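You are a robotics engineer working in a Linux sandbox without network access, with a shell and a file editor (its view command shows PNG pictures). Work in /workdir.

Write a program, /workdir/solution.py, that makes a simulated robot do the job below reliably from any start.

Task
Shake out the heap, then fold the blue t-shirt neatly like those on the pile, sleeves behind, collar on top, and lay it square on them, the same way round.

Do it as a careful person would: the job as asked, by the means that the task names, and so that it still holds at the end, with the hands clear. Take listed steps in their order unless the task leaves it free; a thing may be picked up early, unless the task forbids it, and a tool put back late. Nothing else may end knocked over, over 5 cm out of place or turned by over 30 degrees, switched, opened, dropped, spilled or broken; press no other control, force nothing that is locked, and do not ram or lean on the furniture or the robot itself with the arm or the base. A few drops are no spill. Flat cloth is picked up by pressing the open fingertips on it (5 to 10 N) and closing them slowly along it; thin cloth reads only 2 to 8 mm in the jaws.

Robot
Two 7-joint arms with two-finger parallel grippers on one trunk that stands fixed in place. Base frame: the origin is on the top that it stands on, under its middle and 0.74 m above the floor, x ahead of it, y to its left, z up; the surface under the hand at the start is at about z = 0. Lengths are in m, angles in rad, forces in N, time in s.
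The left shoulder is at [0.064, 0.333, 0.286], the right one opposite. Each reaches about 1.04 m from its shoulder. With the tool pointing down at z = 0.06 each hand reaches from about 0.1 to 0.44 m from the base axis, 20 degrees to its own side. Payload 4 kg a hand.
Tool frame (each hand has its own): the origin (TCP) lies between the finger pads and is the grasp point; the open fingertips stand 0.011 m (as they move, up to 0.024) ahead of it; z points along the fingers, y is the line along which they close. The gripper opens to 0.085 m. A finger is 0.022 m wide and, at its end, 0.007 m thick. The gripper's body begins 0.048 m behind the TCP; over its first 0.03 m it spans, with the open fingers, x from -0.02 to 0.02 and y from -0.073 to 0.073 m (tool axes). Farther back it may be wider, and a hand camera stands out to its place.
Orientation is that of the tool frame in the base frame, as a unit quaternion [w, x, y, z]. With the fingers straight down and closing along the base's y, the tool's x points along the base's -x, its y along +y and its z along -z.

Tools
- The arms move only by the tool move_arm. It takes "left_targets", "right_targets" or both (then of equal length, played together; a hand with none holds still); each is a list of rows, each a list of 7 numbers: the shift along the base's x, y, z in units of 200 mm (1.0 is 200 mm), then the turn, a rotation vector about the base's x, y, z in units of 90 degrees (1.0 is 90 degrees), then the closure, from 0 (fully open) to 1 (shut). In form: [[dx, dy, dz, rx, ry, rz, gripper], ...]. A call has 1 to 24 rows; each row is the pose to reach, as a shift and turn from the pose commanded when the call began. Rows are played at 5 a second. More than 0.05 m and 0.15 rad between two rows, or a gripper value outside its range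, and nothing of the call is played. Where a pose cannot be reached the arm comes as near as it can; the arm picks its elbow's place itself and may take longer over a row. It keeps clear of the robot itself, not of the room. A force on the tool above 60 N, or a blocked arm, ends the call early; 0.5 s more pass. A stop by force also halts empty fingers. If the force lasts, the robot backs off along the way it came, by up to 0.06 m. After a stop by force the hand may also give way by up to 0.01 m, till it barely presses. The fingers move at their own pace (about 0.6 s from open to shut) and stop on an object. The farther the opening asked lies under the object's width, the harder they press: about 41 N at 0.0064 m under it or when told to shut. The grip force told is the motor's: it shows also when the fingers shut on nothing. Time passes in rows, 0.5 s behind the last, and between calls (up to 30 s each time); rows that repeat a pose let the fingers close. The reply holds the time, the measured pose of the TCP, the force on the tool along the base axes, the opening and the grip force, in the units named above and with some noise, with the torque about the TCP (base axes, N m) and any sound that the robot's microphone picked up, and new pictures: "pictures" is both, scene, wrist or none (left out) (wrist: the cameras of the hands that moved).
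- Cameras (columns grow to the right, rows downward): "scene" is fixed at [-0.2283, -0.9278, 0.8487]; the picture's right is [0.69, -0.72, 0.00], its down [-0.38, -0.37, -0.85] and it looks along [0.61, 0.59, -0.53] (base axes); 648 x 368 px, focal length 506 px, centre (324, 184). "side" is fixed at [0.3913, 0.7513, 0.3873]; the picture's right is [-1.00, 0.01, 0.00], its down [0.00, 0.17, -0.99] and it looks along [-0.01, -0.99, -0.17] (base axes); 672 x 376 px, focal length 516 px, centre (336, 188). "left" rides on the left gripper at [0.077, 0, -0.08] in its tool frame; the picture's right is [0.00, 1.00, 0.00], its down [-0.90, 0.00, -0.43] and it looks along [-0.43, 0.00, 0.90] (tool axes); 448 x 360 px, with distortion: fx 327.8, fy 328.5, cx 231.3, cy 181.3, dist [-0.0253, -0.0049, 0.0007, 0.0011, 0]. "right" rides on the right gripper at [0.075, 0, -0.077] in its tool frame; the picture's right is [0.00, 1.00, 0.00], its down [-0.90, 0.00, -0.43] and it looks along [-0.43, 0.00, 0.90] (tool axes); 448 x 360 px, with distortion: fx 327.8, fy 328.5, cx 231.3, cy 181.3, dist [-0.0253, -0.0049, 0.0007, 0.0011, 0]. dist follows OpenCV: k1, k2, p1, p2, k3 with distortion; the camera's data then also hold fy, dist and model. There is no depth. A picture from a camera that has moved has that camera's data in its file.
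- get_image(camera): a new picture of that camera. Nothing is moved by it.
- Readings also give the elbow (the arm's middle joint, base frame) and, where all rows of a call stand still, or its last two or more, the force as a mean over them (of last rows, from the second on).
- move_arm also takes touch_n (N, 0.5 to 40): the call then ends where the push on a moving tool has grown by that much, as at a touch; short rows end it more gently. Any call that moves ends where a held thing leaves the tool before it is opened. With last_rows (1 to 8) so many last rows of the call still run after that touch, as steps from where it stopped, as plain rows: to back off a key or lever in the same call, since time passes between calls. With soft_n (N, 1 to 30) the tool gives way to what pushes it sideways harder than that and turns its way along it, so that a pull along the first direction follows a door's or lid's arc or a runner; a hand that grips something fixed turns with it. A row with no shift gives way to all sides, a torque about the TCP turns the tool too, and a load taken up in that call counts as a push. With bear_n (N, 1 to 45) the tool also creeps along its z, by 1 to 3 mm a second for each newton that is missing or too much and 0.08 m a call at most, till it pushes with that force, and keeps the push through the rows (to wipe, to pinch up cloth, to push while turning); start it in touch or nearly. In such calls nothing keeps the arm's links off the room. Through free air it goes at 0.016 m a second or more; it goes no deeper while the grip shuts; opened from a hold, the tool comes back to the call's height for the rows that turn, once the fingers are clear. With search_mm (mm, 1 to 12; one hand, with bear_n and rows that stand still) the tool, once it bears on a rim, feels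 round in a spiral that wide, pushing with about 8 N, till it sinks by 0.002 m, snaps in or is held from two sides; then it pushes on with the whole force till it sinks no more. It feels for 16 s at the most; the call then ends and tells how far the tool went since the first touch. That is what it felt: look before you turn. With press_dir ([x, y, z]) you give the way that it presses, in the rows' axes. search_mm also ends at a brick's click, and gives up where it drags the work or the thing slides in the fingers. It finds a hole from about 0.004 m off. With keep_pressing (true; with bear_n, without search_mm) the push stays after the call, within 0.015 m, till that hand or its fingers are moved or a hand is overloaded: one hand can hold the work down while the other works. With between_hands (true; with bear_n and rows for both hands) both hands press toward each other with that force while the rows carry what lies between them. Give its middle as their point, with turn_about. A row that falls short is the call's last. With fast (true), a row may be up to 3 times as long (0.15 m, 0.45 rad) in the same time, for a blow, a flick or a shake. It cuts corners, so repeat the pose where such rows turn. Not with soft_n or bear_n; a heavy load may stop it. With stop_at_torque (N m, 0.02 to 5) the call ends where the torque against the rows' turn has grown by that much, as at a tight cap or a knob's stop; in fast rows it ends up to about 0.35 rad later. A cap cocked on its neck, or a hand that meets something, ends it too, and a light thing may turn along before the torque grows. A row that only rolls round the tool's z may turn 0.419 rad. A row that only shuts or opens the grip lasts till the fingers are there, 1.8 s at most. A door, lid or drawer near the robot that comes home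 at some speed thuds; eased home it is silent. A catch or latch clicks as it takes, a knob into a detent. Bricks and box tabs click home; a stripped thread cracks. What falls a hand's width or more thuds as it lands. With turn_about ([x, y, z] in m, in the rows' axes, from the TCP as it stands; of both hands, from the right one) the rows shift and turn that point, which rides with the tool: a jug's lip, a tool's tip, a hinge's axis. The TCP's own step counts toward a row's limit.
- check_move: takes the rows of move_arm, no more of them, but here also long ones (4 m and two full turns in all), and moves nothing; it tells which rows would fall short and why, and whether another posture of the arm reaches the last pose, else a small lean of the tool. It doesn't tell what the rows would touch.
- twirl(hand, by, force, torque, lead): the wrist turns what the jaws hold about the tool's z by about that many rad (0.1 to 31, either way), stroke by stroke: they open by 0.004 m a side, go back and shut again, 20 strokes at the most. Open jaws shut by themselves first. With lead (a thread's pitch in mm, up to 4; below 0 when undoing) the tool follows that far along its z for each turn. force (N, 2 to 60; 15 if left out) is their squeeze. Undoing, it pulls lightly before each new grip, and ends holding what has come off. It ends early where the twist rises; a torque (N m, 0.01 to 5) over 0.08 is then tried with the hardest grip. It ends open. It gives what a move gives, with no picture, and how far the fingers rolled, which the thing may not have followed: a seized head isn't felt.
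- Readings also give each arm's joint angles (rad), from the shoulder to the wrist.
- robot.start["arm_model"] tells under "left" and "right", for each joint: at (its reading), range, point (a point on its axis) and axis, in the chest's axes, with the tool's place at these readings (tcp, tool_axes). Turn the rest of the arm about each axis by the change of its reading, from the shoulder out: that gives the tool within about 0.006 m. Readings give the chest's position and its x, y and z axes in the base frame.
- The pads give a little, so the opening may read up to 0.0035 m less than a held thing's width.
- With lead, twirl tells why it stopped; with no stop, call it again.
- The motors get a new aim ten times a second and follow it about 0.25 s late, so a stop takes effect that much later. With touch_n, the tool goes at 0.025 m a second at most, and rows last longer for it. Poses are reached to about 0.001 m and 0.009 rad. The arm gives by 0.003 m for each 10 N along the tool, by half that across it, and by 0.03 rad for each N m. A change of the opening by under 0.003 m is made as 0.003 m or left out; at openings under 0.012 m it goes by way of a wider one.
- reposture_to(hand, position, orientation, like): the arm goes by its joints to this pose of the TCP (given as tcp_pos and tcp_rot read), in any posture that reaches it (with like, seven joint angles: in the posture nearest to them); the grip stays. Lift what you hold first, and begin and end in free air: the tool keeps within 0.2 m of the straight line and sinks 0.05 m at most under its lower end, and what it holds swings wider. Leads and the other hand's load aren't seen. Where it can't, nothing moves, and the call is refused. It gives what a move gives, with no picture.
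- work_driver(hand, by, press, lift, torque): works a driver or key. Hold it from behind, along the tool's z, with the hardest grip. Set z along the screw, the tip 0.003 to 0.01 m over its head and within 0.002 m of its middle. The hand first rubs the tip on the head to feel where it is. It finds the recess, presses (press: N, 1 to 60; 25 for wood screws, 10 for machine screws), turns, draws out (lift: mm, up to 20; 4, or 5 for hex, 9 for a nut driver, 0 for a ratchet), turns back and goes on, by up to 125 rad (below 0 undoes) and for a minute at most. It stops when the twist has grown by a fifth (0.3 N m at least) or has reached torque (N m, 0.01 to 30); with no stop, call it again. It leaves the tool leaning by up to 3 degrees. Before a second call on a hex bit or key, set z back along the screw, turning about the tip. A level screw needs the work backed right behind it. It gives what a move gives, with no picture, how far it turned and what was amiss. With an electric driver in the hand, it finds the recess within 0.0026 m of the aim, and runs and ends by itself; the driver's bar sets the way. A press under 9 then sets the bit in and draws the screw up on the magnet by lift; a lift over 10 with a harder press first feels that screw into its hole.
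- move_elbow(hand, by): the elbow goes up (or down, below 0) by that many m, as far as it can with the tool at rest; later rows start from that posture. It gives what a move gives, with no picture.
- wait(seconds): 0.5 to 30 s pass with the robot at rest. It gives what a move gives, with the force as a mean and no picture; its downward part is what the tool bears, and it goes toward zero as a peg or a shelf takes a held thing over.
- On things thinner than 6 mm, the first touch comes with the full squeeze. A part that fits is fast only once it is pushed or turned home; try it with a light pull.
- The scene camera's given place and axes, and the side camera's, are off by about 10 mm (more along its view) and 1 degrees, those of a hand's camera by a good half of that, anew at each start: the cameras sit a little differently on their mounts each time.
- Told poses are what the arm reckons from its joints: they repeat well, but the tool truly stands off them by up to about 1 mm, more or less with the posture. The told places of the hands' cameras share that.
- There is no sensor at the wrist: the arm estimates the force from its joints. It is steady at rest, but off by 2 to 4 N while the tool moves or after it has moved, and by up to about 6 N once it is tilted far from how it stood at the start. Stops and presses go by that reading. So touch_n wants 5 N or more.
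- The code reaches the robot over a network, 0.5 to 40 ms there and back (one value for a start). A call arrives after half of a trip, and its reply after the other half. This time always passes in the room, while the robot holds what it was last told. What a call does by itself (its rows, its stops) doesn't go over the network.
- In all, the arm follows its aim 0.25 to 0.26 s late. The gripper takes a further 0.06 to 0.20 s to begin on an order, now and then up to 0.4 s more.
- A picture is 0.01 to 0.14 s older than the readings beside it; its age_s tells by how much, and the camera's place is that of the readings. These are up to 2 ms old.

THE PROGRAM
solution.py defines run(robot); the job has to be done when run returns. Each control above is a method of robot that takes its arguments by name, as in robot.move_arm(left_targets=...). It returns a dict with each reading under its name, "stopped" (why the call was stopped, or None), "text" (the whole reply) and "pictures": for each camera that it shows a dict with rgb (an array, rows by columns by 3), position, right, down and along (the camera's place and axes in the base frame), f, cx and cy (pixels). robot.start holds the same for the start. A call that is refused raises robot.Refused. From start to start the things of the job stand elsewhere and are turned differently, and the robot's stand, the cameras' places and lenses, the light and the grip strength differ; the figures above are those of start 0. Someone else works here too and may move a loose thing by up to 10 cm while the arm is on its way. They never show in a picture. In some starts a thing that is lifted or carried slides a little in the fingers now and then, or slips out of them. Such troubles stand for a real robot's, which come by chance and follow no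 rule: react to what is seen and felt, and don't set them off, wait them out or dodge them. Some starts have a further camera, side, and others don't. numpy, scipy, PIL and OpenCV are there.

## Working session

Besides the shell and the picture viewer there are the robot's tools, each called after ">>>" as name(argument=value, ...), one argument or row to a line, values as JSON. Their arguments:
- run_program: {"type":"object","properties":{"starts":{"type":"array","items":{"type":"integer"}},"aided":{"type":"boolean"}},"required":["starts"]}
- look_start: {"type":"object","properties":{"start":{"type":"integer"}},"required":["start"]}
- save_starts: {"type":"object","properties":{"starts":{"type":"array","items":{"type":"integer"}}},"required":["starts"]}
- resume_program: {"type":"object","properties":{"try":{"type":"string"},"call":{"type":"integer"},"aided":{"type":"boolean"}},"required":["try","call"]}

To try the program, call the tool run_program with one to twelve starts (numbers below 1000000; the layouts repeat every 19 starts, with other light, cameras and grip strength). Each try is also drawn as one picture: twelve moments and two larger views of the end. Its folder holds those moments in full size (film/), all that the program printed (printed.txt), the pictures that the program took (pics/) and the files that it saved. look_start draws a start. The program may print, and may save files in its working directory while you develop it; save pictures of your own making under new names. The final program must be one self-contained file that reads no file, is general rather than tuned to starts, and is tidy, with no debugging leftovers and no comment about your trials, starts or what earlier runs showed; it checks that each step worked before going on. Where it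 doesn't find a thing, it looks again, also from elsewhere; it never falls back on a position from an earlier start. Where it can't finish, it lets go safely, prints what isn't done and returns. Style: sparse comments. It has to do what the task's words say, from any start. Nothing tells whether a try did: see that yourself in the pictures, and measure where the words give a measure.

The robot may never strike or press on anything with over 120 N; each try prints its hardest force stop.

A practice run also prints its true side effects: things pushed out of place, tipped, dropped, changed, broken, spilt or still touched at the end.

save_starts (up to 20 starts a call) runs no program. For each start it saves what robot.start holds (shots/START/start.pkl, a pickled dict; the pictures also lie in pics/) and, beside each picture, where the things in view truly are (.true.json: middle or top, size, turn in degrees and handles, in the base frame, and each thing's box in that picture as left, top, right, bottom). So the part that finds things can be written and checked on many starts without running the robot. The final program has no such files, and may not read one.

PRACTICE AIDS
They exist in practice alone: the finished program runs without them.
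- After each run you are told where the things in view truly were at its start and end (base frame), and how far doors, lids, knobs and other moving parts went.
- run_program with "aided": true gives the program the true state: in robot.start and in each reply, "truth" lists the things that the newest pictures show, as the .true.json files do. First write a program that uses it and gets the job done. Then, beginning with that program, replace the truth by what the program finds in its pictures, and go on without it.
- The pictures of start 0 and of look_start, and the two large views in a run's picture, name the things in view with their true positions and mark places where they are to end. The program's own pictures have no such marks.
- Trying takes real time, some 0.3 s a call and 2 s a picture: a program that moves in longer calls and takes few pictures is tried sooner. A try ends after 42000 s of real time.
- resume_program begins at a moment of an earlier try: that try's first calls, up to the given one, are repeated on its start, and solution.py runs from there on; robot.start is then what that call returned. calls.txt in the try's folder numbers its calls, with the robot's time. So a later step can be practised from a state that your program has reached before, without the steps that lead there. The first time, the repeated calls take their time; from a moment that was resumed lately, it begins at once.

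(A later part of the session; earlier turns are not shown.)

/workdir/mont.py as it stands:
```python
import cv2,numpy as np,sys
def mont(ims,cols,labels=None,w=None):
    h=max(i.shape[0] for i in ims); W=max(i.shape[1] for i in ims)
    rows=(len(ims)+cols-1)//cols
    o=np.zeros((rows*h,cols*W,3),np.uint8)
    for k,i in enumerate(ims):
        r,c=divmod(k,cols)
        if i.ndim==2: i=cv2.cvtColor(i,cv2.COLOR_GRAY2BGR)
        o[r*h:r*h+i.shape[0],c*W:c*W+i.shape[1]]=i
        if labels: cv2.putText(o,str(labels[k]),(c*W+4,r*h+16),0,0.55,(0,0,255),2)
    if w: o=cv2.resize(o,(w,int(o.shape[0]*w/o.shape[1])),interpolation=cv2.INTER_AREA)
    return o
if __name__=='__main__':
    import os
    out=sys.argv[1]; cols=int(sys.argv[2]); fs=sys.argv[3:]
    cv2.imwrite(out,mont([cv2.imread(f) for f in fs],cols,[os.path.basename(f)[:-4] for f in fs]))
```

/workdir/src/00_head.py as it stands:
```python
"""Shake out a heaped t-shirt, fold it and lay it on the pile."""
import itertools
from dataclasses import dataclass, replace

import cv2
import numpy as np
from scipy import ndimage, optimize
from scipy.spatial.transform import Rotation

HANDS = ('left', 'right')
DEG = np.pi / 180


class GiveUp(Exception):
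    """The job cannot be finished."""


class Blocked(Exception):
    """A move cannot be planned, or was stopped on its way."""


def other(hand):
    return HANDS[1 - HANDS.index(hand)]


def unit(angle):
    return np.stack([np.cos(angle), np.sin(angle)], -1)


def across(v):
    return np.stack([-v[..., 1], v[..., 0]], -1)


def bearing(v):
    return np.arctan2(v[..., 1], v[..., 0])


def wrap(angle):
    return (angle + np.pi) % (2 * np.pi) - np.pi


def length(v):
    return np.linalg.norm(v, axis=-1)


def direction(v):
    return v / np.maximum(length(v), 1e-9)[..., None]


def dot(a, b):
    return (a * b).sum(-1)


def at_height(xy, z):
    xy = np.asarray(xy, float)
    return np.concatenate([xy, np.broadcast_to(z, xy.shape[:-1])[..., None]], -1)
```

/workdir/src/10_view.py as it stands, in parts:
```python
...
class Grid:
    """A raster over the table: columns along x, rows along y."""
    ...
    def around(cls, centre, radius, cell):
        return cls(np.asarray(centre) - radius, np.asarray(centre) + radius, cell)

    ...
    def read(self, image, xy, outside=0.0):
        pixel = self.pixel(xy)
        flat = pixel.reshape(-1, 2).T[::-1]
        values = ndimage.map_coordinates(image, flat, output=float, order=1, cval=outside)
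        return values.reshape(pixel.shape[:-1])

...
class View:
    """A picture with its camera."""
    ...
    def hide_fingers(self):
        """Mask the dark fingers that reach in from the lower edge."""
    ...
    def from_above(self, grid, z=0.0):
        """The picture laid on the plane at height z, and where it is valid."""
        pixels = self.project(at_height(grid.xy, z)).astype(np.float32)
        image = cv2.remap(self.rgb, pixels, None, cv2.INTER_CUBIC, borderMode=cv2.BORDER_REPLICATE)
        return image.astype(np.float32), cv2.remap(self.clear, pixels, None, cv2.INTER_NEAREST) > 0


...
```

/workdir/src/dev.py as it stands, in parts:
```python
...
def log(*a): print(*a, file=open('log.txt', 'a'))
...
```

>>> run_program(
  starts=[190,209,228,247,266,285,304,194,213,197,192,191],
  aided=true,
)

```text
start 190: the program crashed; ended at 62 s after 22 calls; force stops 0; side effects: none; picture: runs/009_start190/film.png
truly, at the start (base frame, m): blue t-shirt middle [0.473, -0.26, 0.034], its own corners (two of the hem, then the upper outer ends) [[0.379, -0.24, 0.002], [0.455, -0.294, 0.001], [0.518, -0.349, 0.001], [0.475, -0.156, 0.001]], the middle of its top edge [0.579, -0.256, 0.009], 24% lying open; folded blue t-shirt middle [0.261, -0.486, 0.03], turned -77.0 degrees; folded blue t-shirt middle [0.254, -0.479, 0.01], turned -80.0 degrees
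truly, at the end (base frame, m): blue t-shirt middle [0.257, 0.169, 0.006], its own corners (two of the hem, then the upper outer ends) [[0.464, 0.097, 0.004], [0.233, -0.049, 0.011], [0.025, 0.133, 0.01], [0.391, 0.336, 0.009]], the middle of its top edge [0.25, 0.158, 0.006], 71% lying open; label feeder middle [0.216, 0.42, 0.038], turned -90.0 degrees; folded blue t-shirt middle [0.261, -0.486, 0.03], turned -77.0 degrees; folded blue t-shirt middle [0.254, -0.479, 0.01], turned -80.0 degrees
Traceback (most recent call last):
  File "solution.py", line 793, in run
    e.hang('s2',hem_tracks(F0,sg,F,s2[1],s2[0],hem+ax*.013-np.outer([1,-1],ch)*.015),*s2[1:]); e.look('s2',F.at(0,.19),.22,most=2)
    ~~~~~~^^^^^^^^^^^^^^^^^^^^^^^^^^^^^^^^^^^^^^^^^^^^^^^^^^^^^^^^^^^^^^^^^^^^^^^^^^^^^^^^^^^
  File "solution.py", line 747, in hang
    p=s.plan(name,tracks); b=s.b; b.pinch(p)
                                  ~~~~~~~^^^
  File "solution.py", line 528, in pinch
    self.travel({hand: raised(pose, 0.11) for hand, pose in first.items()})
    ~~~~~~~~~~~^^^^^^^^^^^^^^^^^^^^^^^^^^^^^^^^^^^^^^^^^^^^^^^^^^^^^^^^^^^^
  File "solution.py", line 508, in travel
    self.straighten(hand)
    ~~~~~~~~~~~~~~~^^^^^^
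  File "solution.py", line 516, in straighten
    self.reading = self.robot.reposture_to(hand=hand, position=tool_point(pose).tolist(),
                   ~~~~~~~~~~~~~~~~~~~~~~~^^^^^^^^^^^^^^^^^^^^^^^^^^^^^^^^^^^^^^^^^^^^^^^
  File "solution.py", line 620, in call
    try: r = getattr(s.robot, name)(**kw)
             ~~~~~~~~~~~~~~~~~~~~~~^^^^^^
Refused: it found no way there; nothing moved

start 209: the program crashed; ended at 53 s after 22 calls; force stops 0; side effects: none; picture: runs/009_start209/film.png
truly, at the start (base frame, m): blue t-shirt middle [0.473, -0.26, 0.034], its own corners (two of the hem, then the upper outer ends) [[0.379, -0.24, 0.002], [0.455, -0.294, 0.001], [0.518, -0.349, 0.001], [0.475, -0.156, 0.001]], the middle of its top edge [0.579, -0.256, 0.009], 24% lying open; folded blue t-shirt middle [0.261, -0.486, 0.03], turned -77.0 degrees; folded blue t-shirt middle [0.254, -0.479, 0.01], turned -80.0 degrees
truly, at the end (base frame, m): blue t-shirt middle [0.249, 0.17, 0.006], its own corners (two of the hem, then the upper outer ends) [[0.453, 0.088, 0.002], [0.21, -0.046, 0.012], [0.021, 0.125, 0.014], [0.393, 0.338, 0.01]], the middle of its top edge [0.251, 0.161, 0.006], 71% lying open; label feeder middle [0.216, 0.42, 0.038], turned -90.0 degrees; folded blue t-shirt middle [0.261, -0.486, 0.03], turned -77.0 degrees; folded blue t-shirt middle [0.254, -0.479, 0.01], turned -80.0 degrees
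Traceback (most recent call last):
  File "solution.py", line 793, in run
    e.hang('s2',hem_tracks(F0,sg,F,s2[1],s2[0],hem+ax*.013-np.outer([1,-1],ch)*.015),*s2[1:]); e.look('s2',F.at(0,.19),.22,most=2)
    ~~~~~~^^^^^^^^^^^^^^^^^^^^^^^^^^^^^^^^^^^^^^^^^^^^^^^^^^^^^^^^^^^^^^^^^^^^^^^^^^^^^^^^^^^
  File "solution.py", line 747, in hang
    p=s.plan(name,tracks); b=s.b; b.pinch(p)
                                  ~~~~~~~^^^
  File "solution.py", line 528, in pinch
    self.travel({hand: raised(pose, 0.11) for hand, pose in first.items()})
    ~~~~~~~~~~~^^^^^^^^^^^^^^^^^^^^^^^^^^^^^^^^^^^^^^^^^^^^^^^^^^^^^^^^^^^^
  File "solution.py", line 508, in travel
    self.straighten(hand)
    ~~~~~~~~~~~~~~~^^^^^^
  File "solution.py", line 516, in straighten
    self.reading = self.robot.reposture_to(hand=hand, position=tool_point(pose).tolist(),
                   ~~~~~~~~~~~~~~~~~~~~~~~^^^^^^^^^^^^^^^^^^^^^^^^^^^^^^^^^^^^^^^^^^^^^^^
  File "solution.py", line 620, in call
    try: r = getattr(s.robot, name)(**kw)
             ~~~~~~~~~~~~~~~~~~~~~~^^^^^^
Refused: it found no way there; nothing moved

start 228: the program ran to its end; ended at 84 s after 40 calls; force stops 0; side effects: none; picture: runs/009_start228/film.png
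truly, at the start (base frame, m): blue t-shirt middle [0.473, -0.26, 0.034], its own corners (two of the hem, then the upper outer ends) [[0.379, -0.24, 0.002], [0.455, -0.294, 0.001], [0.518, -0.349, 0.001], [0.475, -0.156, 0.001]], the middle of its top edge [0.579, -0.256, 0.009], 24% lying open; folded blue t-shirt middle [0.261, -0.486, 0.03], turned -77.0 degrees; folded blue t-shirt middle [0.254, -0.479, 0.01], turned -80.0 degrees
truly, at the end (base frame, m): blue t-shirt middle [0.315, 0.079, 0.006], its own corners (two of the hem, then the upper outer ends) [[0.479, -0.068, 0.002], [0.193, -0.109, 0.005], [0.091, 0.118, 0.013], [0.502, 0.184, 0.01]], the middle of its top edge [0.316, 0.058, 0.006], 69% lying open; label feeder middle [0.216, 0.42, 0.038], turned -90.0 degrees

start 247: the program ran to its end; ended at 168 s after 92 calls; force stops 2, the hardest at 87 N; side effects: none; picture: runs/009_start247/film.png
truly, at the start (base frame, m): blue t-shirt middle [0.473, -0.26, 0.034], its own corners (two of the hem, then the upper outer ends) [[0.379, -0.24, 0.002], [0.455, -0.294, 0.001], [0.518, -0.349, 0.001], [0.475, -0.156, 0.001]], the middle of its top edge [0.579, -0.256, 0.009], 24% lying open; folded blue t-shirt middle [0.261, -0.486, 0.03], turned -77.0 degrees; folded blue t-shirt middle [0.254, -0.479, 0.01], turned -80.0 degrees
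truly, at the end (base frame, m): blue t-shirt middle [0.223, -0.493, 0.059], its own corners (two of the hem, then the upper outer ends) [[0.184, -0.437, 0.08], [0.229, -0.534, 0.083], [0.256, -0.477, 0.044], [0.186, -0.498, 0.043]], the middle of its top edge [0.314, -0.492, 0.044], 24% lying open; folded blue t-shirt middle [0.261, -0.486, 0.03], turned -77.0 degrees; label feeder middle [0.216, 0.42, 0.038], turned -90.0 degrees; folded blue t-shirt middle [0.254, -0.479, 0.01], turned -80.0 degrees
truly, parts that move: dispatch carton front flap turns from -90 (shut) to 60 (open) degrees: 6 at the start, 6 to 6 on the way, 6 at the end

start 266: the program crashed; ended at 84 s after 41 calls; force stops 0; side effects: tee is still touched; picture: runs/009_start266/film.png
truly, at the start (base frame, m): blue t-shirt middle [0.473, -0.26, 0.034], its own corners (two of the hem, then the upper outer ends) [[0.379, -0.24, 0.002], [0.455, -0.294, 0.001], [0.518, -0.349, 0.001], [0.475, -0.155, 0.001]], the middle of its top edge [0.579, -0.256, 0.009], 24% lying open; folded blue t-shirt middle [0.261, -0.486, 0.03], turned -77.0 degrees; folded blue t-shirt middle [0.254, -0.479, 0.01], turned -80.0 degrees
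truly, at the end (base frame, m): blue t-shirt middle [0.405, 0.01, 0.007], its own corners (two of the hem, then the upper outer ends) [[0.215, 0.143, 0.002], [0.225, -0.124, 0.002], [0.51, -0.198, 0.001], [0.503, 0.23, 0.001]], the middle of its top edge [0.439, 0.008, 0.002], 78% lying open; label feeder middle [0.216, 0.42, 0.038], turned -90.0 degrees; folded blue t-shirt middle [0.254, -0.479, 0.01], turned -80.0 degrees; folded blue t-shirt middle [0.261, -0.486, 0.03], turned -77.0 degrees
Traceback (most recent call last):
  File "solution.py", line 798, in run
    e.fold('side%d'%k,side_tracks(F,sg,hem[k],sl[k],*par)); e.look('side%d'%k,F.at(0,.19),.2,most=1)
    ~~~~~~^^^^^^^^^^^^^^^^^^^^^^^^^^^^^^^^^^^^^^^^^^^^^^^^
  File "solution.py", line 756, in fold
    p=s.plan(name,tracks,**k); b=s.b; b.pinch(p); b.move(p.part(slice(2,None))); s.side(name+'held'); b.let_go(HANDS,w)
                                                  ~~~~~~^^^^^^^^^^^^^^^^^^^^^^^
  File "solution.py", line 483, in play
    self.reading = self.robot.move_arm(**{hand + '_targets': self.targets(hand, poses)
                   ~~~~~~~~~~~~~~~~~~~^^^^^^^^^^^^^^^^^^^^^^^^^^^^^^^^^^^^^^^^^^^^^^^^
  File "solution.py", line 620, in call
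    try: r = getattr(s.robot, name)(**kw)
             ~~~~~~~~~~~~~~~~~~~~~~^^^^^^
Refused: row 16 steps farther than a row can; nothing moved

start 285: the program ran to its end; ended at 101 s after 50 calls; force stops 0; side effects: none; picture: runs/009_start285/film.png
truly, at the start (base frame, m): blue t-shirt middle [0.473, -0.26, 0.034], its own corners (two of the hem, then the upper outer ends) [[0.379, -0.24, 0.002], [0.455, -0.294, 0.001], [0.518, -0.349, 0.001], [0.475, -0.155, 0.001]], the middle of its top edge [0.579, -0.256, 0.009], 24% lying open; folded blue t-shirt middle [0.261, -0.486, 0.03], turned -77.0 degrees; folded blue t-shirt middle [0.254, -0.479, 0.01], turned -80.0 degrees
truly, at the end (base frame, m): blue t-shirt middle [0.42, 0.009, 0.01], its own corners (two of the hem, then the upper outer ends) [[0.542, 0.112, 0.002], [0.43, -0.151, 0.003], [0.312, -0.177, 0.01], [0.459, 0.215, 0.008]], the middle of its top edge [0.461, -0.009, 0.02], 39% lying open; label feeder middle [0.216, 0.42, 0.038], turned -90.0 degrees

start 304: the program ran to its end; ended at 101 s after 50 calls; force stops 0; side effects: none; picture: runs/009_start304/film.png
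truly, at the start (base frame, m): blue t-shirt middle [0.473, -0.26, 0.034], its own corners (two of the hem, then the upper outer ends) [[0.379, -0.24, 0.002], [0.455, -0.294, 0.001], [0.518, -0.349, 0.001], [0.475, -0.155, 0.001]], the middle of its top edge [0.579, -0.256, 0.009], 24% lying open; folded blue t-shirt middle [0.261, -0.486, 0.03], turned -77.0 degrees; folded blue t-shirt middle [0.254, -0.479, 0.01], turned -80.0 degrees
truly, at the end (base frame, m): blue t-shirt middle [0.487, 0.018, 0.016], its own corners (two of the hem, then the upper outer ends) [[0.572, 0.23, 0.007], [0.593, 0.001, 0.005], [0.36, -0.043, 0.005], [0.549, -0.017, 0.001]], the middle of its top edge [0.493, -0.094, 0.009], 40% lying open; label feeder middle [0.216, 0.42, 0.038], turned -90.0 degrees

start 194: the program ran to its end; ended at 159 s after 93 calls; force stops 1, the hardest at 90 N; side effects: none; picture: runs/009_start194/film.png
truly, at the start (base frame, m): blue t-shirt middle [0.501, -0.142, 0.034], its own corners (two of the hem, then the upper outer ends) [[0.44, -0.216, 0.002], [0.522, -0.173, 0.001], [0.6, -0.143, 0.001], [0.409, -0.092, 0.001]], the middle of its top edge [0.545, -0.046, 0.009], 23% lying open; folded blue t-shirt middle [0.347, -0.482, 0.03], turned -55.0 degrees; folded blue t-shirt middle [0.338, -0.483, 0.01], turned -58.0 degrees
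truly, at the end (base frame, m): blue t-shirt middle [0.335, -0.493, 0.056], its own corners (two of the hem, then the upper outer ends) [[0.431, -0.527, 0.043], [0.324, -0.424, 0.042], [0.22, -0.52, 0.005], [0.28, -0.586, 0.008]], the middle of its top edge [0.348, -0.474, 0.061], 31% lying open; folded blue t-shirt middle [0.347, -0.482, 0.03], turned -55.0 degrees; label feeder middle [-0.215, 0.238, 0.038], turned -45.0 degrees; dispatch carton front flap middle [0.438, -0.764, -0.03], turned to 6.0 degrees (shut -90.0, open 60.0)
truly, parts that move: dispatch carton front flap turns from -90 (shut) to 60 (open) degrees: 6 at the start, 6 to 6 on the way, 6 at the end

start 213: the program ran to its end; ended at 183 s after 98 calls; force stops 1, the hardest at 81 N; side effects: none; picture: runs/009_start213/film.png
truly, at the start (base frame, m): blue t-shirt middle [0.501, -0.142, 0.034], its own corners (two of the hem, then the upper outer ends) [[0.44, -0.216, 0.002], [0.522, -0.173, 0.001], [0.6, -0.142, 0.001], [0.409, -0.092, 0.001]], the middle of its top edge [0.545, -0.045, 0.009], 23% lying open; folded blue t-shirt middle [0.347, -0.482, 0.03], turned -55.0 degrees; folded blue t-shirt middle [0.338, -0.483, 0.01], turned -57.0 degrees
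truly, at the end (base frame, m): blue t-shirt middle [0.383, -0.463, 0.048], its own corners (two of the hem, then the upper outer ends) [[0.388, -0.52, 0.044], [0.316, -0.403, 0.042], [0.383, -0.342, 0.007], [0.504, -0.514, 0.001]], the middle of its top edge [0.472, -0.392, 0.019], 32% lying open; folded blue t-shirt middle [0.347, -0.482, 0.03], turned -55.0 degrees; folded blue t-shirt middle [0.338, -0.483, 0.01], turned -57.0 degrees; label feeder middle [-0.215, 0.238, 0.038], turned -45.0 degrees; dispatch carton front flap middle [0.438, -0.763, -0.03], turned to 6.0 degrees (shut -90.0, open 60.0)
truly, parts that move: dispatch carton front flap turns from -90 (shut) to 60 (open) degrees: 6 at the start, 6 to 6 on the way, 6 at the end

start 197: the program crashed; ended at 16 s after 3 calls; force stops 0; side effects: none; picture: runs/009_start197/film.png
truly, at the start (base frame, m): blue t-shirt middle [0.573, -0.176, 0.034], its own corners (two of the hem, then the upper outer ends) [[0.547, -0.268, 0.002], [0.606, -0.197, 0.001], [0.665, -0.138, 0.001], [0.469, -0.167, 0.001]], the middle of its top edge [0.577, -0.07, 0.009], 24% lying open; folded blue t-shirt middle [0.507, -0.487, 0.03], turned -67.0 degrees; folded blue t-shirt middle [0.497, -0.489, 0.01], turned -70.0 degrees
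truly, at the end (base frame, m): blue t-shirt middle [0.573, -0.176, 0.034], its own corners (two of the hem, then the upper outer ends) [[0.547, -0.268, 0.002], [0.606, -0.197, 0.001], [0.665, -0.138, 0.001], [0.469, -0.167, 0.001]], the middle of its top edge [0.577, -0.07, 0.009], 24% lying open; folded blue t-shirt middle [0.507, -0.487, 0.03], turned -67.0 degrees
Traceback (most recent call last):
  File "solution.py", line 782, in run
    e.hang('s1',tracks,.04); e.look('s1',F1.at(0,.14),.2,most=2)
    ~~~~~~^^^^^^^^^^^^^^^^^
  File "solution.py", line 747, in hang
    p=s.plan(name,tracks); b=s.b; b.pinch(p)
                                  ~~~~~~~^^^
  File "solution.py", line 528, in pinch
    self.travel({hand: raised(pose, 0.11) for hand, pose in first.items()})
    ~~~~~~~~~~~^^^^^^^^^^^^^^^^^^^^^^^^^^^^^^^^^^^^^^^^^^^^^^^^^^^^^^^^^^^^
  File "solution.py", line 508, in travel
    self.straighten(hand)
    ~~~~~~~~~~~~~~~^^^^^^
  File "solution.py", line 516, in straighten
    self.reading = self.robot.reposture_to(hand=hand, position=tool_point(pose).tolist(),
                   ~~~~~~~~~~~~~~~~~~~~~~~^^^^^^^^^^^^^^^^^^^^^^^^^^^^^^^^^^^^^^^^^^^^^^^
  File "solution.py", line 620, in call
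    try: r = getattr(s.robot, name)(**kw)
             ~~~~~~~~~~~~~~~~~~~~~~^^^^^^
Refused: it found no way there; nothing moved

start 192: the program ran to its end; ended at 167 s after 99 calls; force stops 1, the hardest at 102 N; side effects: none; picture: runs/009_start192/film.png
truly, at the start (base frame, m): blue t-shirt middle [0.37, -0.049, 0.034], its own corners (two of the hem, then the upper outer ends) [[0.326, -0.134, 0.002], [0.398, -0.075, 0.001], [0.468, -0.03, 0.001], [0.27, -0.018, 0.001]], the middle of its top edge [0.395, 0.054, 0.009], 23% lying open; folded blue t-shirt middle [0.361, -0.32, 0.03], turned -39.0 degrees; folded blue t-shirt middle [0.353, -0.32, 0.01], turned -41.0 degrees
truly, at the end (base frame, m): blue t-shirt middle [0.351, -0.329, 0.054], its own corners (two of the hem, then the upper outer ends) [[0.452, -0.354, 0.011], [0.332, -0.251, 0.042], [0.215, -0.347, 0.008], [0.332, -0.456, 0.006]], the middle of its top edge [0.381, -0.291, 0.059], 32% lying open; folded blue t-shirt middle [0.361, -0.32, 0.03], turned -39.0 degrees; folded blue t-shirt middle [0.353, -0.32, 0.01], turned -41.0 degrees; label feeder middle [-0.286, 0.308, 0.038], turned -45.0 degrees; dispatch carton front flap middle [0.368, -0.693, -0.03], turned to 6.0 degrees (shut -90.0, open 60.0)
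truly, parts that move: dispatch carton front flap turns from -90 (shut) to 60 (open) degrees: 6 at the start, 6 to 6 on the way, 6 at the end

start 191: the program ran to its end; ended at 62 s after 34 calls; force stops 0; side effects: none; picture: runs/009_start191/film.png
truly, at the start (base frame, m): blue t-shirt middle [0.431, 0.029, 0.034], its own corners (two of the hem, then the upper outer ends) [[0.374, -0.048, 0.002], [0.454, -0.001, 0.001], [0.53, 0.033, 0.001], [0.337, 0.074, 0.001]], the middle of its top edge [0.471, 0.127, 0.009], 23% lying open; folded blue t-shirt middle [0.365, -0.295, 0.03], turned -33.0 degrees; folded blue t-shirt middle [0.355, -0.295, 0.01], turned -35.0 degrees
truly, at the end (base frame, m): blue t-shirt middle [0.057, -0.139, 0.02], its own corners (two of the hem, then the upper outer ends) [[0.144, -0.131, 0.03], [-0.024, -0.216, 0.012], [0.237, -0.147, 0.003], [-0.012, -0.203, 0.001]], the middle of its top edge [0.033, -0.082, 0.002], 30% lying open; label feeder middle [-0.321, 0.344, 0.038], turned -45.0 degrees
```

```bash
cd /workdir; cat > show.py <<'E'
import sys,pickle
exec(open('/workdir/src/00_head.py').read()+open('/workdir/src/10_view.py').read())
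from mont import mont
def load(r): return pickle.load(open(f'/workdir/runs/{r}/log.pkl','rb'))
def top(L,name,c=None,rad=.27,size=300):
    S=[l for l in L if l['name']==name and l['cam']=='right']
    if not S: return np.zeros((size,size,3),'u1')
    if c is None:
        t=[t for l in S for t in l['truth'] or [] if t['name']=='blue t-shirt']; c=t[0]['centre'][:2] if t else (.35,0)
    g=Grid.around(c,rad,2*rad/size); im=np.zeros(g.shape+(3,),'f4')
    for l in S[::-1]:
        a,ok=View(l['pic']).hide_fingers().from_above(g,.005); im[ok]=a[ok]
    return np.ascontiguousarray(np.clip(im,0,255).astype('u1').transpose(1,0,2)[::-1,::-1,::-1][:size,:size])
def table(runs,names,out='v/a.png',size=270,rads={}):
    ims=[];lab=[]
    for r in runs:
        L=load(r)
        for n in names: ims.append(top(L,n,rad=rads.get(n,.27),size=size)); lab.append(r[9:]+' '+n)
    cv2.imwrite(out,mont(ims,len(names),lab))
def cams(runs,picks,out='v/a.png',w=1900):
    rows=[]
    for r in runs:
        L=load(r); row=[]
        for name,cam in picks:
            c=[l for l in L if l['name']==name and l['cam']==cam]
            if c: row.append(c[0]['pic']['rgb'][:360,:,::-1])
        rows.append(np.hstack(row))
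    cv2.imwrite(out,mont(rows,1,runs,w=w))
E
python3 -c "
from show import *
table(['009_start%d'%i for i in (247,194,213,192,266)],['s1','s2','side0','side1','half','end'],size=310,rads=dict(half=.18,end=.18))
table(['009_start%d'%i for i in (228,285,304,191)],['s1','flap','s2'],out='v/b.png',size=250)"; grep -h "stopped\|reach\|LOOK" runs/009_start{247,194,192}/log.txt | cut -c1-50,150-420
```

```text
#4 t=23.0 move_elbo r0 1.3s/3 | r [ 0.518 -0.343  as far as the arm can: row 1
LOOK s1 [[0.245, 0.135, 0.005], [0.245, -0.143, 0.
LOOK s2 [[0.556, 0.255, 0.002], [0.342, 0.31, 0.00
#40 t=94.2 move_arm r18 1.0s/25 | l [0.341 0.285 0.0065 q[ 0.7  0.8 -0.1  1.6  0.5  0.6  1.6] stopped in row 3 (right hand): the force on the tool passed its limit at 87 N (the readings are from after the stop); the commanded pose is now the measured one stops so far: 1, the hardest at 87 N stopped in row 3 (right hand)
LOOK side0 [[0.558, 0.252, 0.002], [0.348, 0.311, 
#52 t=108.2 move_arm r22 0.9s/20 | l [0.531 0.24  0.0035 q[ 1.2  0.7 -0.1  1.9  0.1  0.5 -0. ] stopped in row 2 (right hand): the force on the tool passed its limit at 87 N (the readings are from after the stop); the commanded pose is now the measured one stops so far: 2, the hardest at 87 N stopped in row 2 (right hand
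LOOK side1 [[0.546, 0.258, 0.002], [0.352, 0.316, 
#62 t=121.2 move_elbo r0 1.2s/2 | l [ 0.408 -0.072hed as far as the arm can: row 1 stops so far: 2, the hardest at 87 N
LOOK half [[0.55, 0.257, 0.002], [0.352, 0.316, 0.
#76 t=138.9 move_arm r3 2.2s/24 touch_n | r [0.44  the force on the tool changed by as much as was asked; the commanded pose now lies on the row's line, as far along as the tool got stops so far: 2, the hardest at 87 N stopped in row 3 (right hand): the force on the tool changed by as much as was asked; the commanded po
#86 t=157.5 move_elbo r0 0.9s/2 | r [ 0.253 -0.456ched as far as the arm can: row 1 stops so far: 2, the hardest at 87 N
LOOK end [[0.184, -0.437, 0.08], [0.229, -0.534, 0
#3 t=14.0 move_elbo r0 1.1s/2 | l [ 0.406 -0.102  s far as the arm can: row 1
LOOK s1 [[0.106, -0.117, 0.004], [0.344, -0.231, 0
#20 t=48.7 move_arm r24 4.3s/13 | l [ 0.106 -0.086w0.0548 q[ 0.7 -0.3 -0.4  2.2  0.   1.  -0.9]  left hand out of reach, approached as far as the arm can: row 14 (row 14: the arm would meet the other arm; short by 0.029 m and 0.052 rad) right hand out of reach, approached as far as the arm can: row 14 (row 14: the arm w
#21 t=49.5 move_elbo r0 0.8s/2 | r [ 0.184 -0.121 hed as far as the arm can: row 1
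#22 t=50.1 move_arm r9 0.6s/2 | l [ 0.106 -0.086  17 q[ 0.7 -0.3 -0.4  2.2  0.   1.  -0.9] stopped in row 1 (left hand): the arm was blocked (hand on the other arm); the commanded pose is now the measured one left hand out of reach, approached as far as the arm can: row 1 (row 1: the arm would meet the other arm; short 
#23 t=51.3 move_arm r10 1.2s/4 | l [ 0.109 -0.087 0.0287 q[ 0.6 -0.3 -0.4  2.2  0.   0.9 -1. ]  left hand out of reach, approached as far as the arm can: row 1 (row 1: the arm would meet the other arm; short by 0.034 m and 0.105 rad) right hand out of reach, approached as far as the arm can: row 1 (row 1: the arm would 
#24 t=51.9 move_arm r24 0.6s/2 | l [ 0.109 -0.087 000 q[ 0.6 -0.3 -0.4  2.2  0.   0.9 -1. ] stopped in row 1 (left hand): the arm was blocked (hand on the other arm); the commanded pose is now the measured one left hand out of reach, approached as far as the arm can: row 1 (row 1: the arm would meet the other arm; short
#25 t=53.2 move_arm r7 1.3s/5 fast | l [ 0.139 -0. 2] w0.0000 q[ 1.1 -0.2  0.   2.  -0.   1.1 -0.5] stopped in row 3 (right hand): the arm was blocked; the commanded pose is now the measured one stops so far: 3 stopped in row 3 (right hand): the arm was blocked; the commanded pose is now the measured one
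LOOK s2 [[0.106, -0.117, 0.004], [0.344, -0.231, 0
#40 t=78.6 move_arm r22 0.9s/28 | l [0.124 0.147 0.0036 q[ 0.5  0.6  0.1  2.3 -0.2  0.2  0.8] stopped in row 2 (left hand): the force on the tool passed its limit at 90 N (the readings are from after the stop); the commanded pose is now the measured one stops so far: 4, the hardest at 90 N stopped in row 2 (left hand): 
LOOK side0 [[0.106, -0.118, 0.004], [0.335, -0.228
#50 t=91.8 move_arm r24 3.3s/10 | l [ 0.147 -0.064 1  3] w0.0634 q[ 0.9  0.  -0.   1.9 -0.1  1.2  0.3] stopped in row 13 (left hand): the arm was blocked (arm near the other arm); the commanded pose is now the measured one stops so far: 5, the hardest at 90 N stopped in row 13 (left hand): the arm was blocked (arm near 
#51 t=92.7 move_arm r13 0.9s/3 | l [ 0.175 -0.07  3  5 14] w0.0492 q[ 0.8  0.1 -0.   1.9 -0.1  1.1  0.3]  left hand out of reach, approached as far as the arm can: row 2 (row 2: the arm would meet the other arm; short by 0.031 m and 0.105 rad) right hand out of reach, approached as far as the arm can: row 2 (row 2: the 
#52 t=93.9 move_arm r13 1.2s/4 | l [ 0.176 -0.07  2  6 14] w0.0393 q[ 0.8  0.1 -0.   1.9 -0.1  1.1  0.3]  left hand out of reach, approached as far as the arm can: row 1 (row 1: the arm would meet the other arm; short by 0.038 m and 0.14 rad) right hand out of reach, approached as far as the arm can: row 1 (row 1: the a
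#53 t=95.1 move_arm r24 1.2s/5 | l [ 0.175 -0.07  2  4 15] w0.0000 q[ 0.8  0.1 -0.   1.9 -0.1  1.1  0.3]  left hand out of reach, approached as far as the arm can: row 1 (row 1: the arm would meet the other arm; short by 0.041 m and 0.14 rad) right hand out of reach, approached as far as the arm can: row 1 (row 1: the a
LOOK side1 [[0.106, -0.118, 0.004], [0.335, -0.228
LOOK half [[0.229, -0.025, 0.024], [0.355, -0.123,
#76 t=126.0 move_elbo r0 0.8s/2 | r [ 0.319 -0.015ched as far as the arm can: row 1 stops so far: 5, the hardest at 90 N
#78 t=128.7 move_arm r3 1.8s/35 touch_n | r [ 0.31hand): the force on the tool changed by as much as was asked; the commanded pose now lies on the row's line, as far along as the tool got stops so far: 5, the hardest at 90 N stopped in row 3 (right hand): the force on the tool changed by as much as was asked; the comman
LOOK end [[0.431, -0.527, 0.043], [0.324, -0.424, 
#2 t=6.0 move_elbo r0 1.1s/2 | l [ 0.269 -0.028  0 as far as the arm can: row 1
LOOK s1 [[0.163, -0.138, 0.005], [0.44, -0.177, 0.
#20 t=43.9 move_arm r24 4.4s/11 | l [ 0.15  -0.19  0 -2] w0.0463 q[ 0.8  0.  -0.2  2.1 -0.1  0.9 -0.8]  left hand out of reach, approached as far as the arm can: row 16 (row 16: the arm would meet the other arm; short by 0.029 m and 0.07 rad) right hand out of reach, approached as far as the arm can: row 16 (row 16: the
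#22 t=47.6 move_arm r8 1.3s/4 | l [ 0.151 -0.19   .0305 q[ 0.8  0.1 -0.2  2.2 -0.1  0.9 -0.8]  left hand out of reach, approached as far as the arm can: row 1 (row 1: the arm would meet the other arm; short by 0.046 m and 0.07 rad)
#23 t=48.3 move_arm r10 0.7s/2 | l [ 0.153 -0.19  0.0305 q[ 0.7  0.1 -0.2  2.2 -0.1  0.8 -0.8]  left hand out of reach, approached as far as the arm can: row 1 (row 1: the arm would meet the other arm; short by 0.04 m and 0.052 rad)
#24 t=49.5 move_arm r23 1.2s/4 | l [ 0.158 -0.191 000 q[ 0.8  0.1 -0.1  2.2 -0.1  0.8 -0.8]  left hand out of reach, approached as far as the arm can: row 1 (row 1: the arm would meet the other arm; short by 0.037 m and 0.052 rad) right hand out of reach, approached as far as the arm can: row 1 (row 1: the arm would mee
#25 t=50.5 move_arm r8 1.0s/4 fast | l [ 0.13  -0.2] w0.0000 q[ 0.8  0.1 -0.1  2.2 -0.1  0.9 -0.7]  right hand out of reach, approached as far as the arm can: row 1 (row 1: the arm would meet the other arm; short by 0.044 m and 0.262 rad)
#28 t=52.2 move_arm r23 1.7s/6 | l [ 0.085 -0.107 0.0000 q[ 0.9 -0.  -0.2  2.  -0.1  1.2 -0.4] stopped in row 6 (left hand): the arm was blocked (hand on the other arm); the commanded pose is now the measured one stops so far: 1 stopped in row 6 (left hand): the arm was blocked (hand on the other arm); the commanded pos
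LOOK s2 [[0.163, -0.138, 0.005], [0.44, -0.177, 0.
#41 t=79.4 move_arm r23 3.0s/86 | l [0.123 0.125 0 w0.0041 q[ 0.5  0.7  0.1  1.9 -0.2  0.6  2.7] stopped in row 2 (left hand): the force on the tool passed its limit at 102 N (the readings are from after the stop); the commanded pose is now the measured one stops so far: 2, the hardest at 102 N stopped in row 2 (left ha
LOOK side0 [[0.163, -0.143, 0.004], [0.443, -0.176
#51 t=93.3 move_arm r24 4.4s/11 | l [ 0.306 -0.135w0.0511 q[ 1.   0.2  0.   2.  -0.2  1.   2. ] stopped in row 18 (left hand): the arm was blocked (arm near the other arm); the commanded pose is now the measured one stops so far: 3, the hardest at 102 N stopped in row 18 (left hand): the arm was blocked (arm near the ot
#52 t=94.3 move_elbo r0 1.0s/2 | l [ 0.303 -0.135 ar as the arm can: row 1 stops so far: 3, the hardest at 102 N
#53 t=95.3 move_arm r9 1.0s/3 | l [ 0.34  -0.109   w0.0425 q[ 1.   0.2  0.   2.  -0.2  0.9  2.1]  left hand out of reach, approached as far as the arm can: row 2 (row 2: the arm would meet the other arm; short by 0.03 m and 0.017 rad) right hand out of reach, approached as far as the arm can: row 2 (row 2: the arm would
#54 t=95.9 move_arm r9 0.6s/2 | l [ 0.341 -0.109  .0384 q[ 1.   0.2  0.   2.  -0.2  0.9  2.1] stopped in row 1 (left hand): the arm was blocked (hand on the other arm); the commanded pose is now the measured one left hand out of reach, approached as far as the arm can: row 1 (row 1: the arm would meet the other arm; sho
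#55 t=96.7 move_arm r24 0.8s/3 | l [ 0.34  -0.109 0.0000 q[ 1.   0.2 -0.   2.  -0.2  0.9  2.1] stopped in row 2 (left hand): the arm was blocked (hand on the other arm); the commanded pose is now the measured one left hand out of reach, approached as far as the arm can: row 1 (row 1: the arm would meet the other arm; sh
LOOK side1 [[0.163, -0.143, 0.004], [0.443, -0.176
#65 t=111.8 move_elbo r0 1.1s/3 | l [ 0.238 -0.135hed as far as the arm can: row 1 stops so far: 5, the hardest at 102 N
#66 t=113.0 move_elbo r0 1.2s/3 | r [ 0.37  -0.155ched as far as the arm can: row 1 stops so far: 5, the hardest at 102 N
#76 t=129.8 move_elbo r0 1.2s/3 | r [0.318 0.138 0d as far as the arm can: row 1 stops so far: 5, the hardest at 102 N
LOOK half [[0.22, 0.004, 0.02], [0.403, -0.041, 0.
#82 t=137.8 move_elbo r0 1.3s/3 | r [0.33  0.029 0d as far as the arm can: row 1 stops so far: 5, the hardest at 102 N
LOOK end [[0.452, -0.354, 0.011], [0.332, -0.251, 
```

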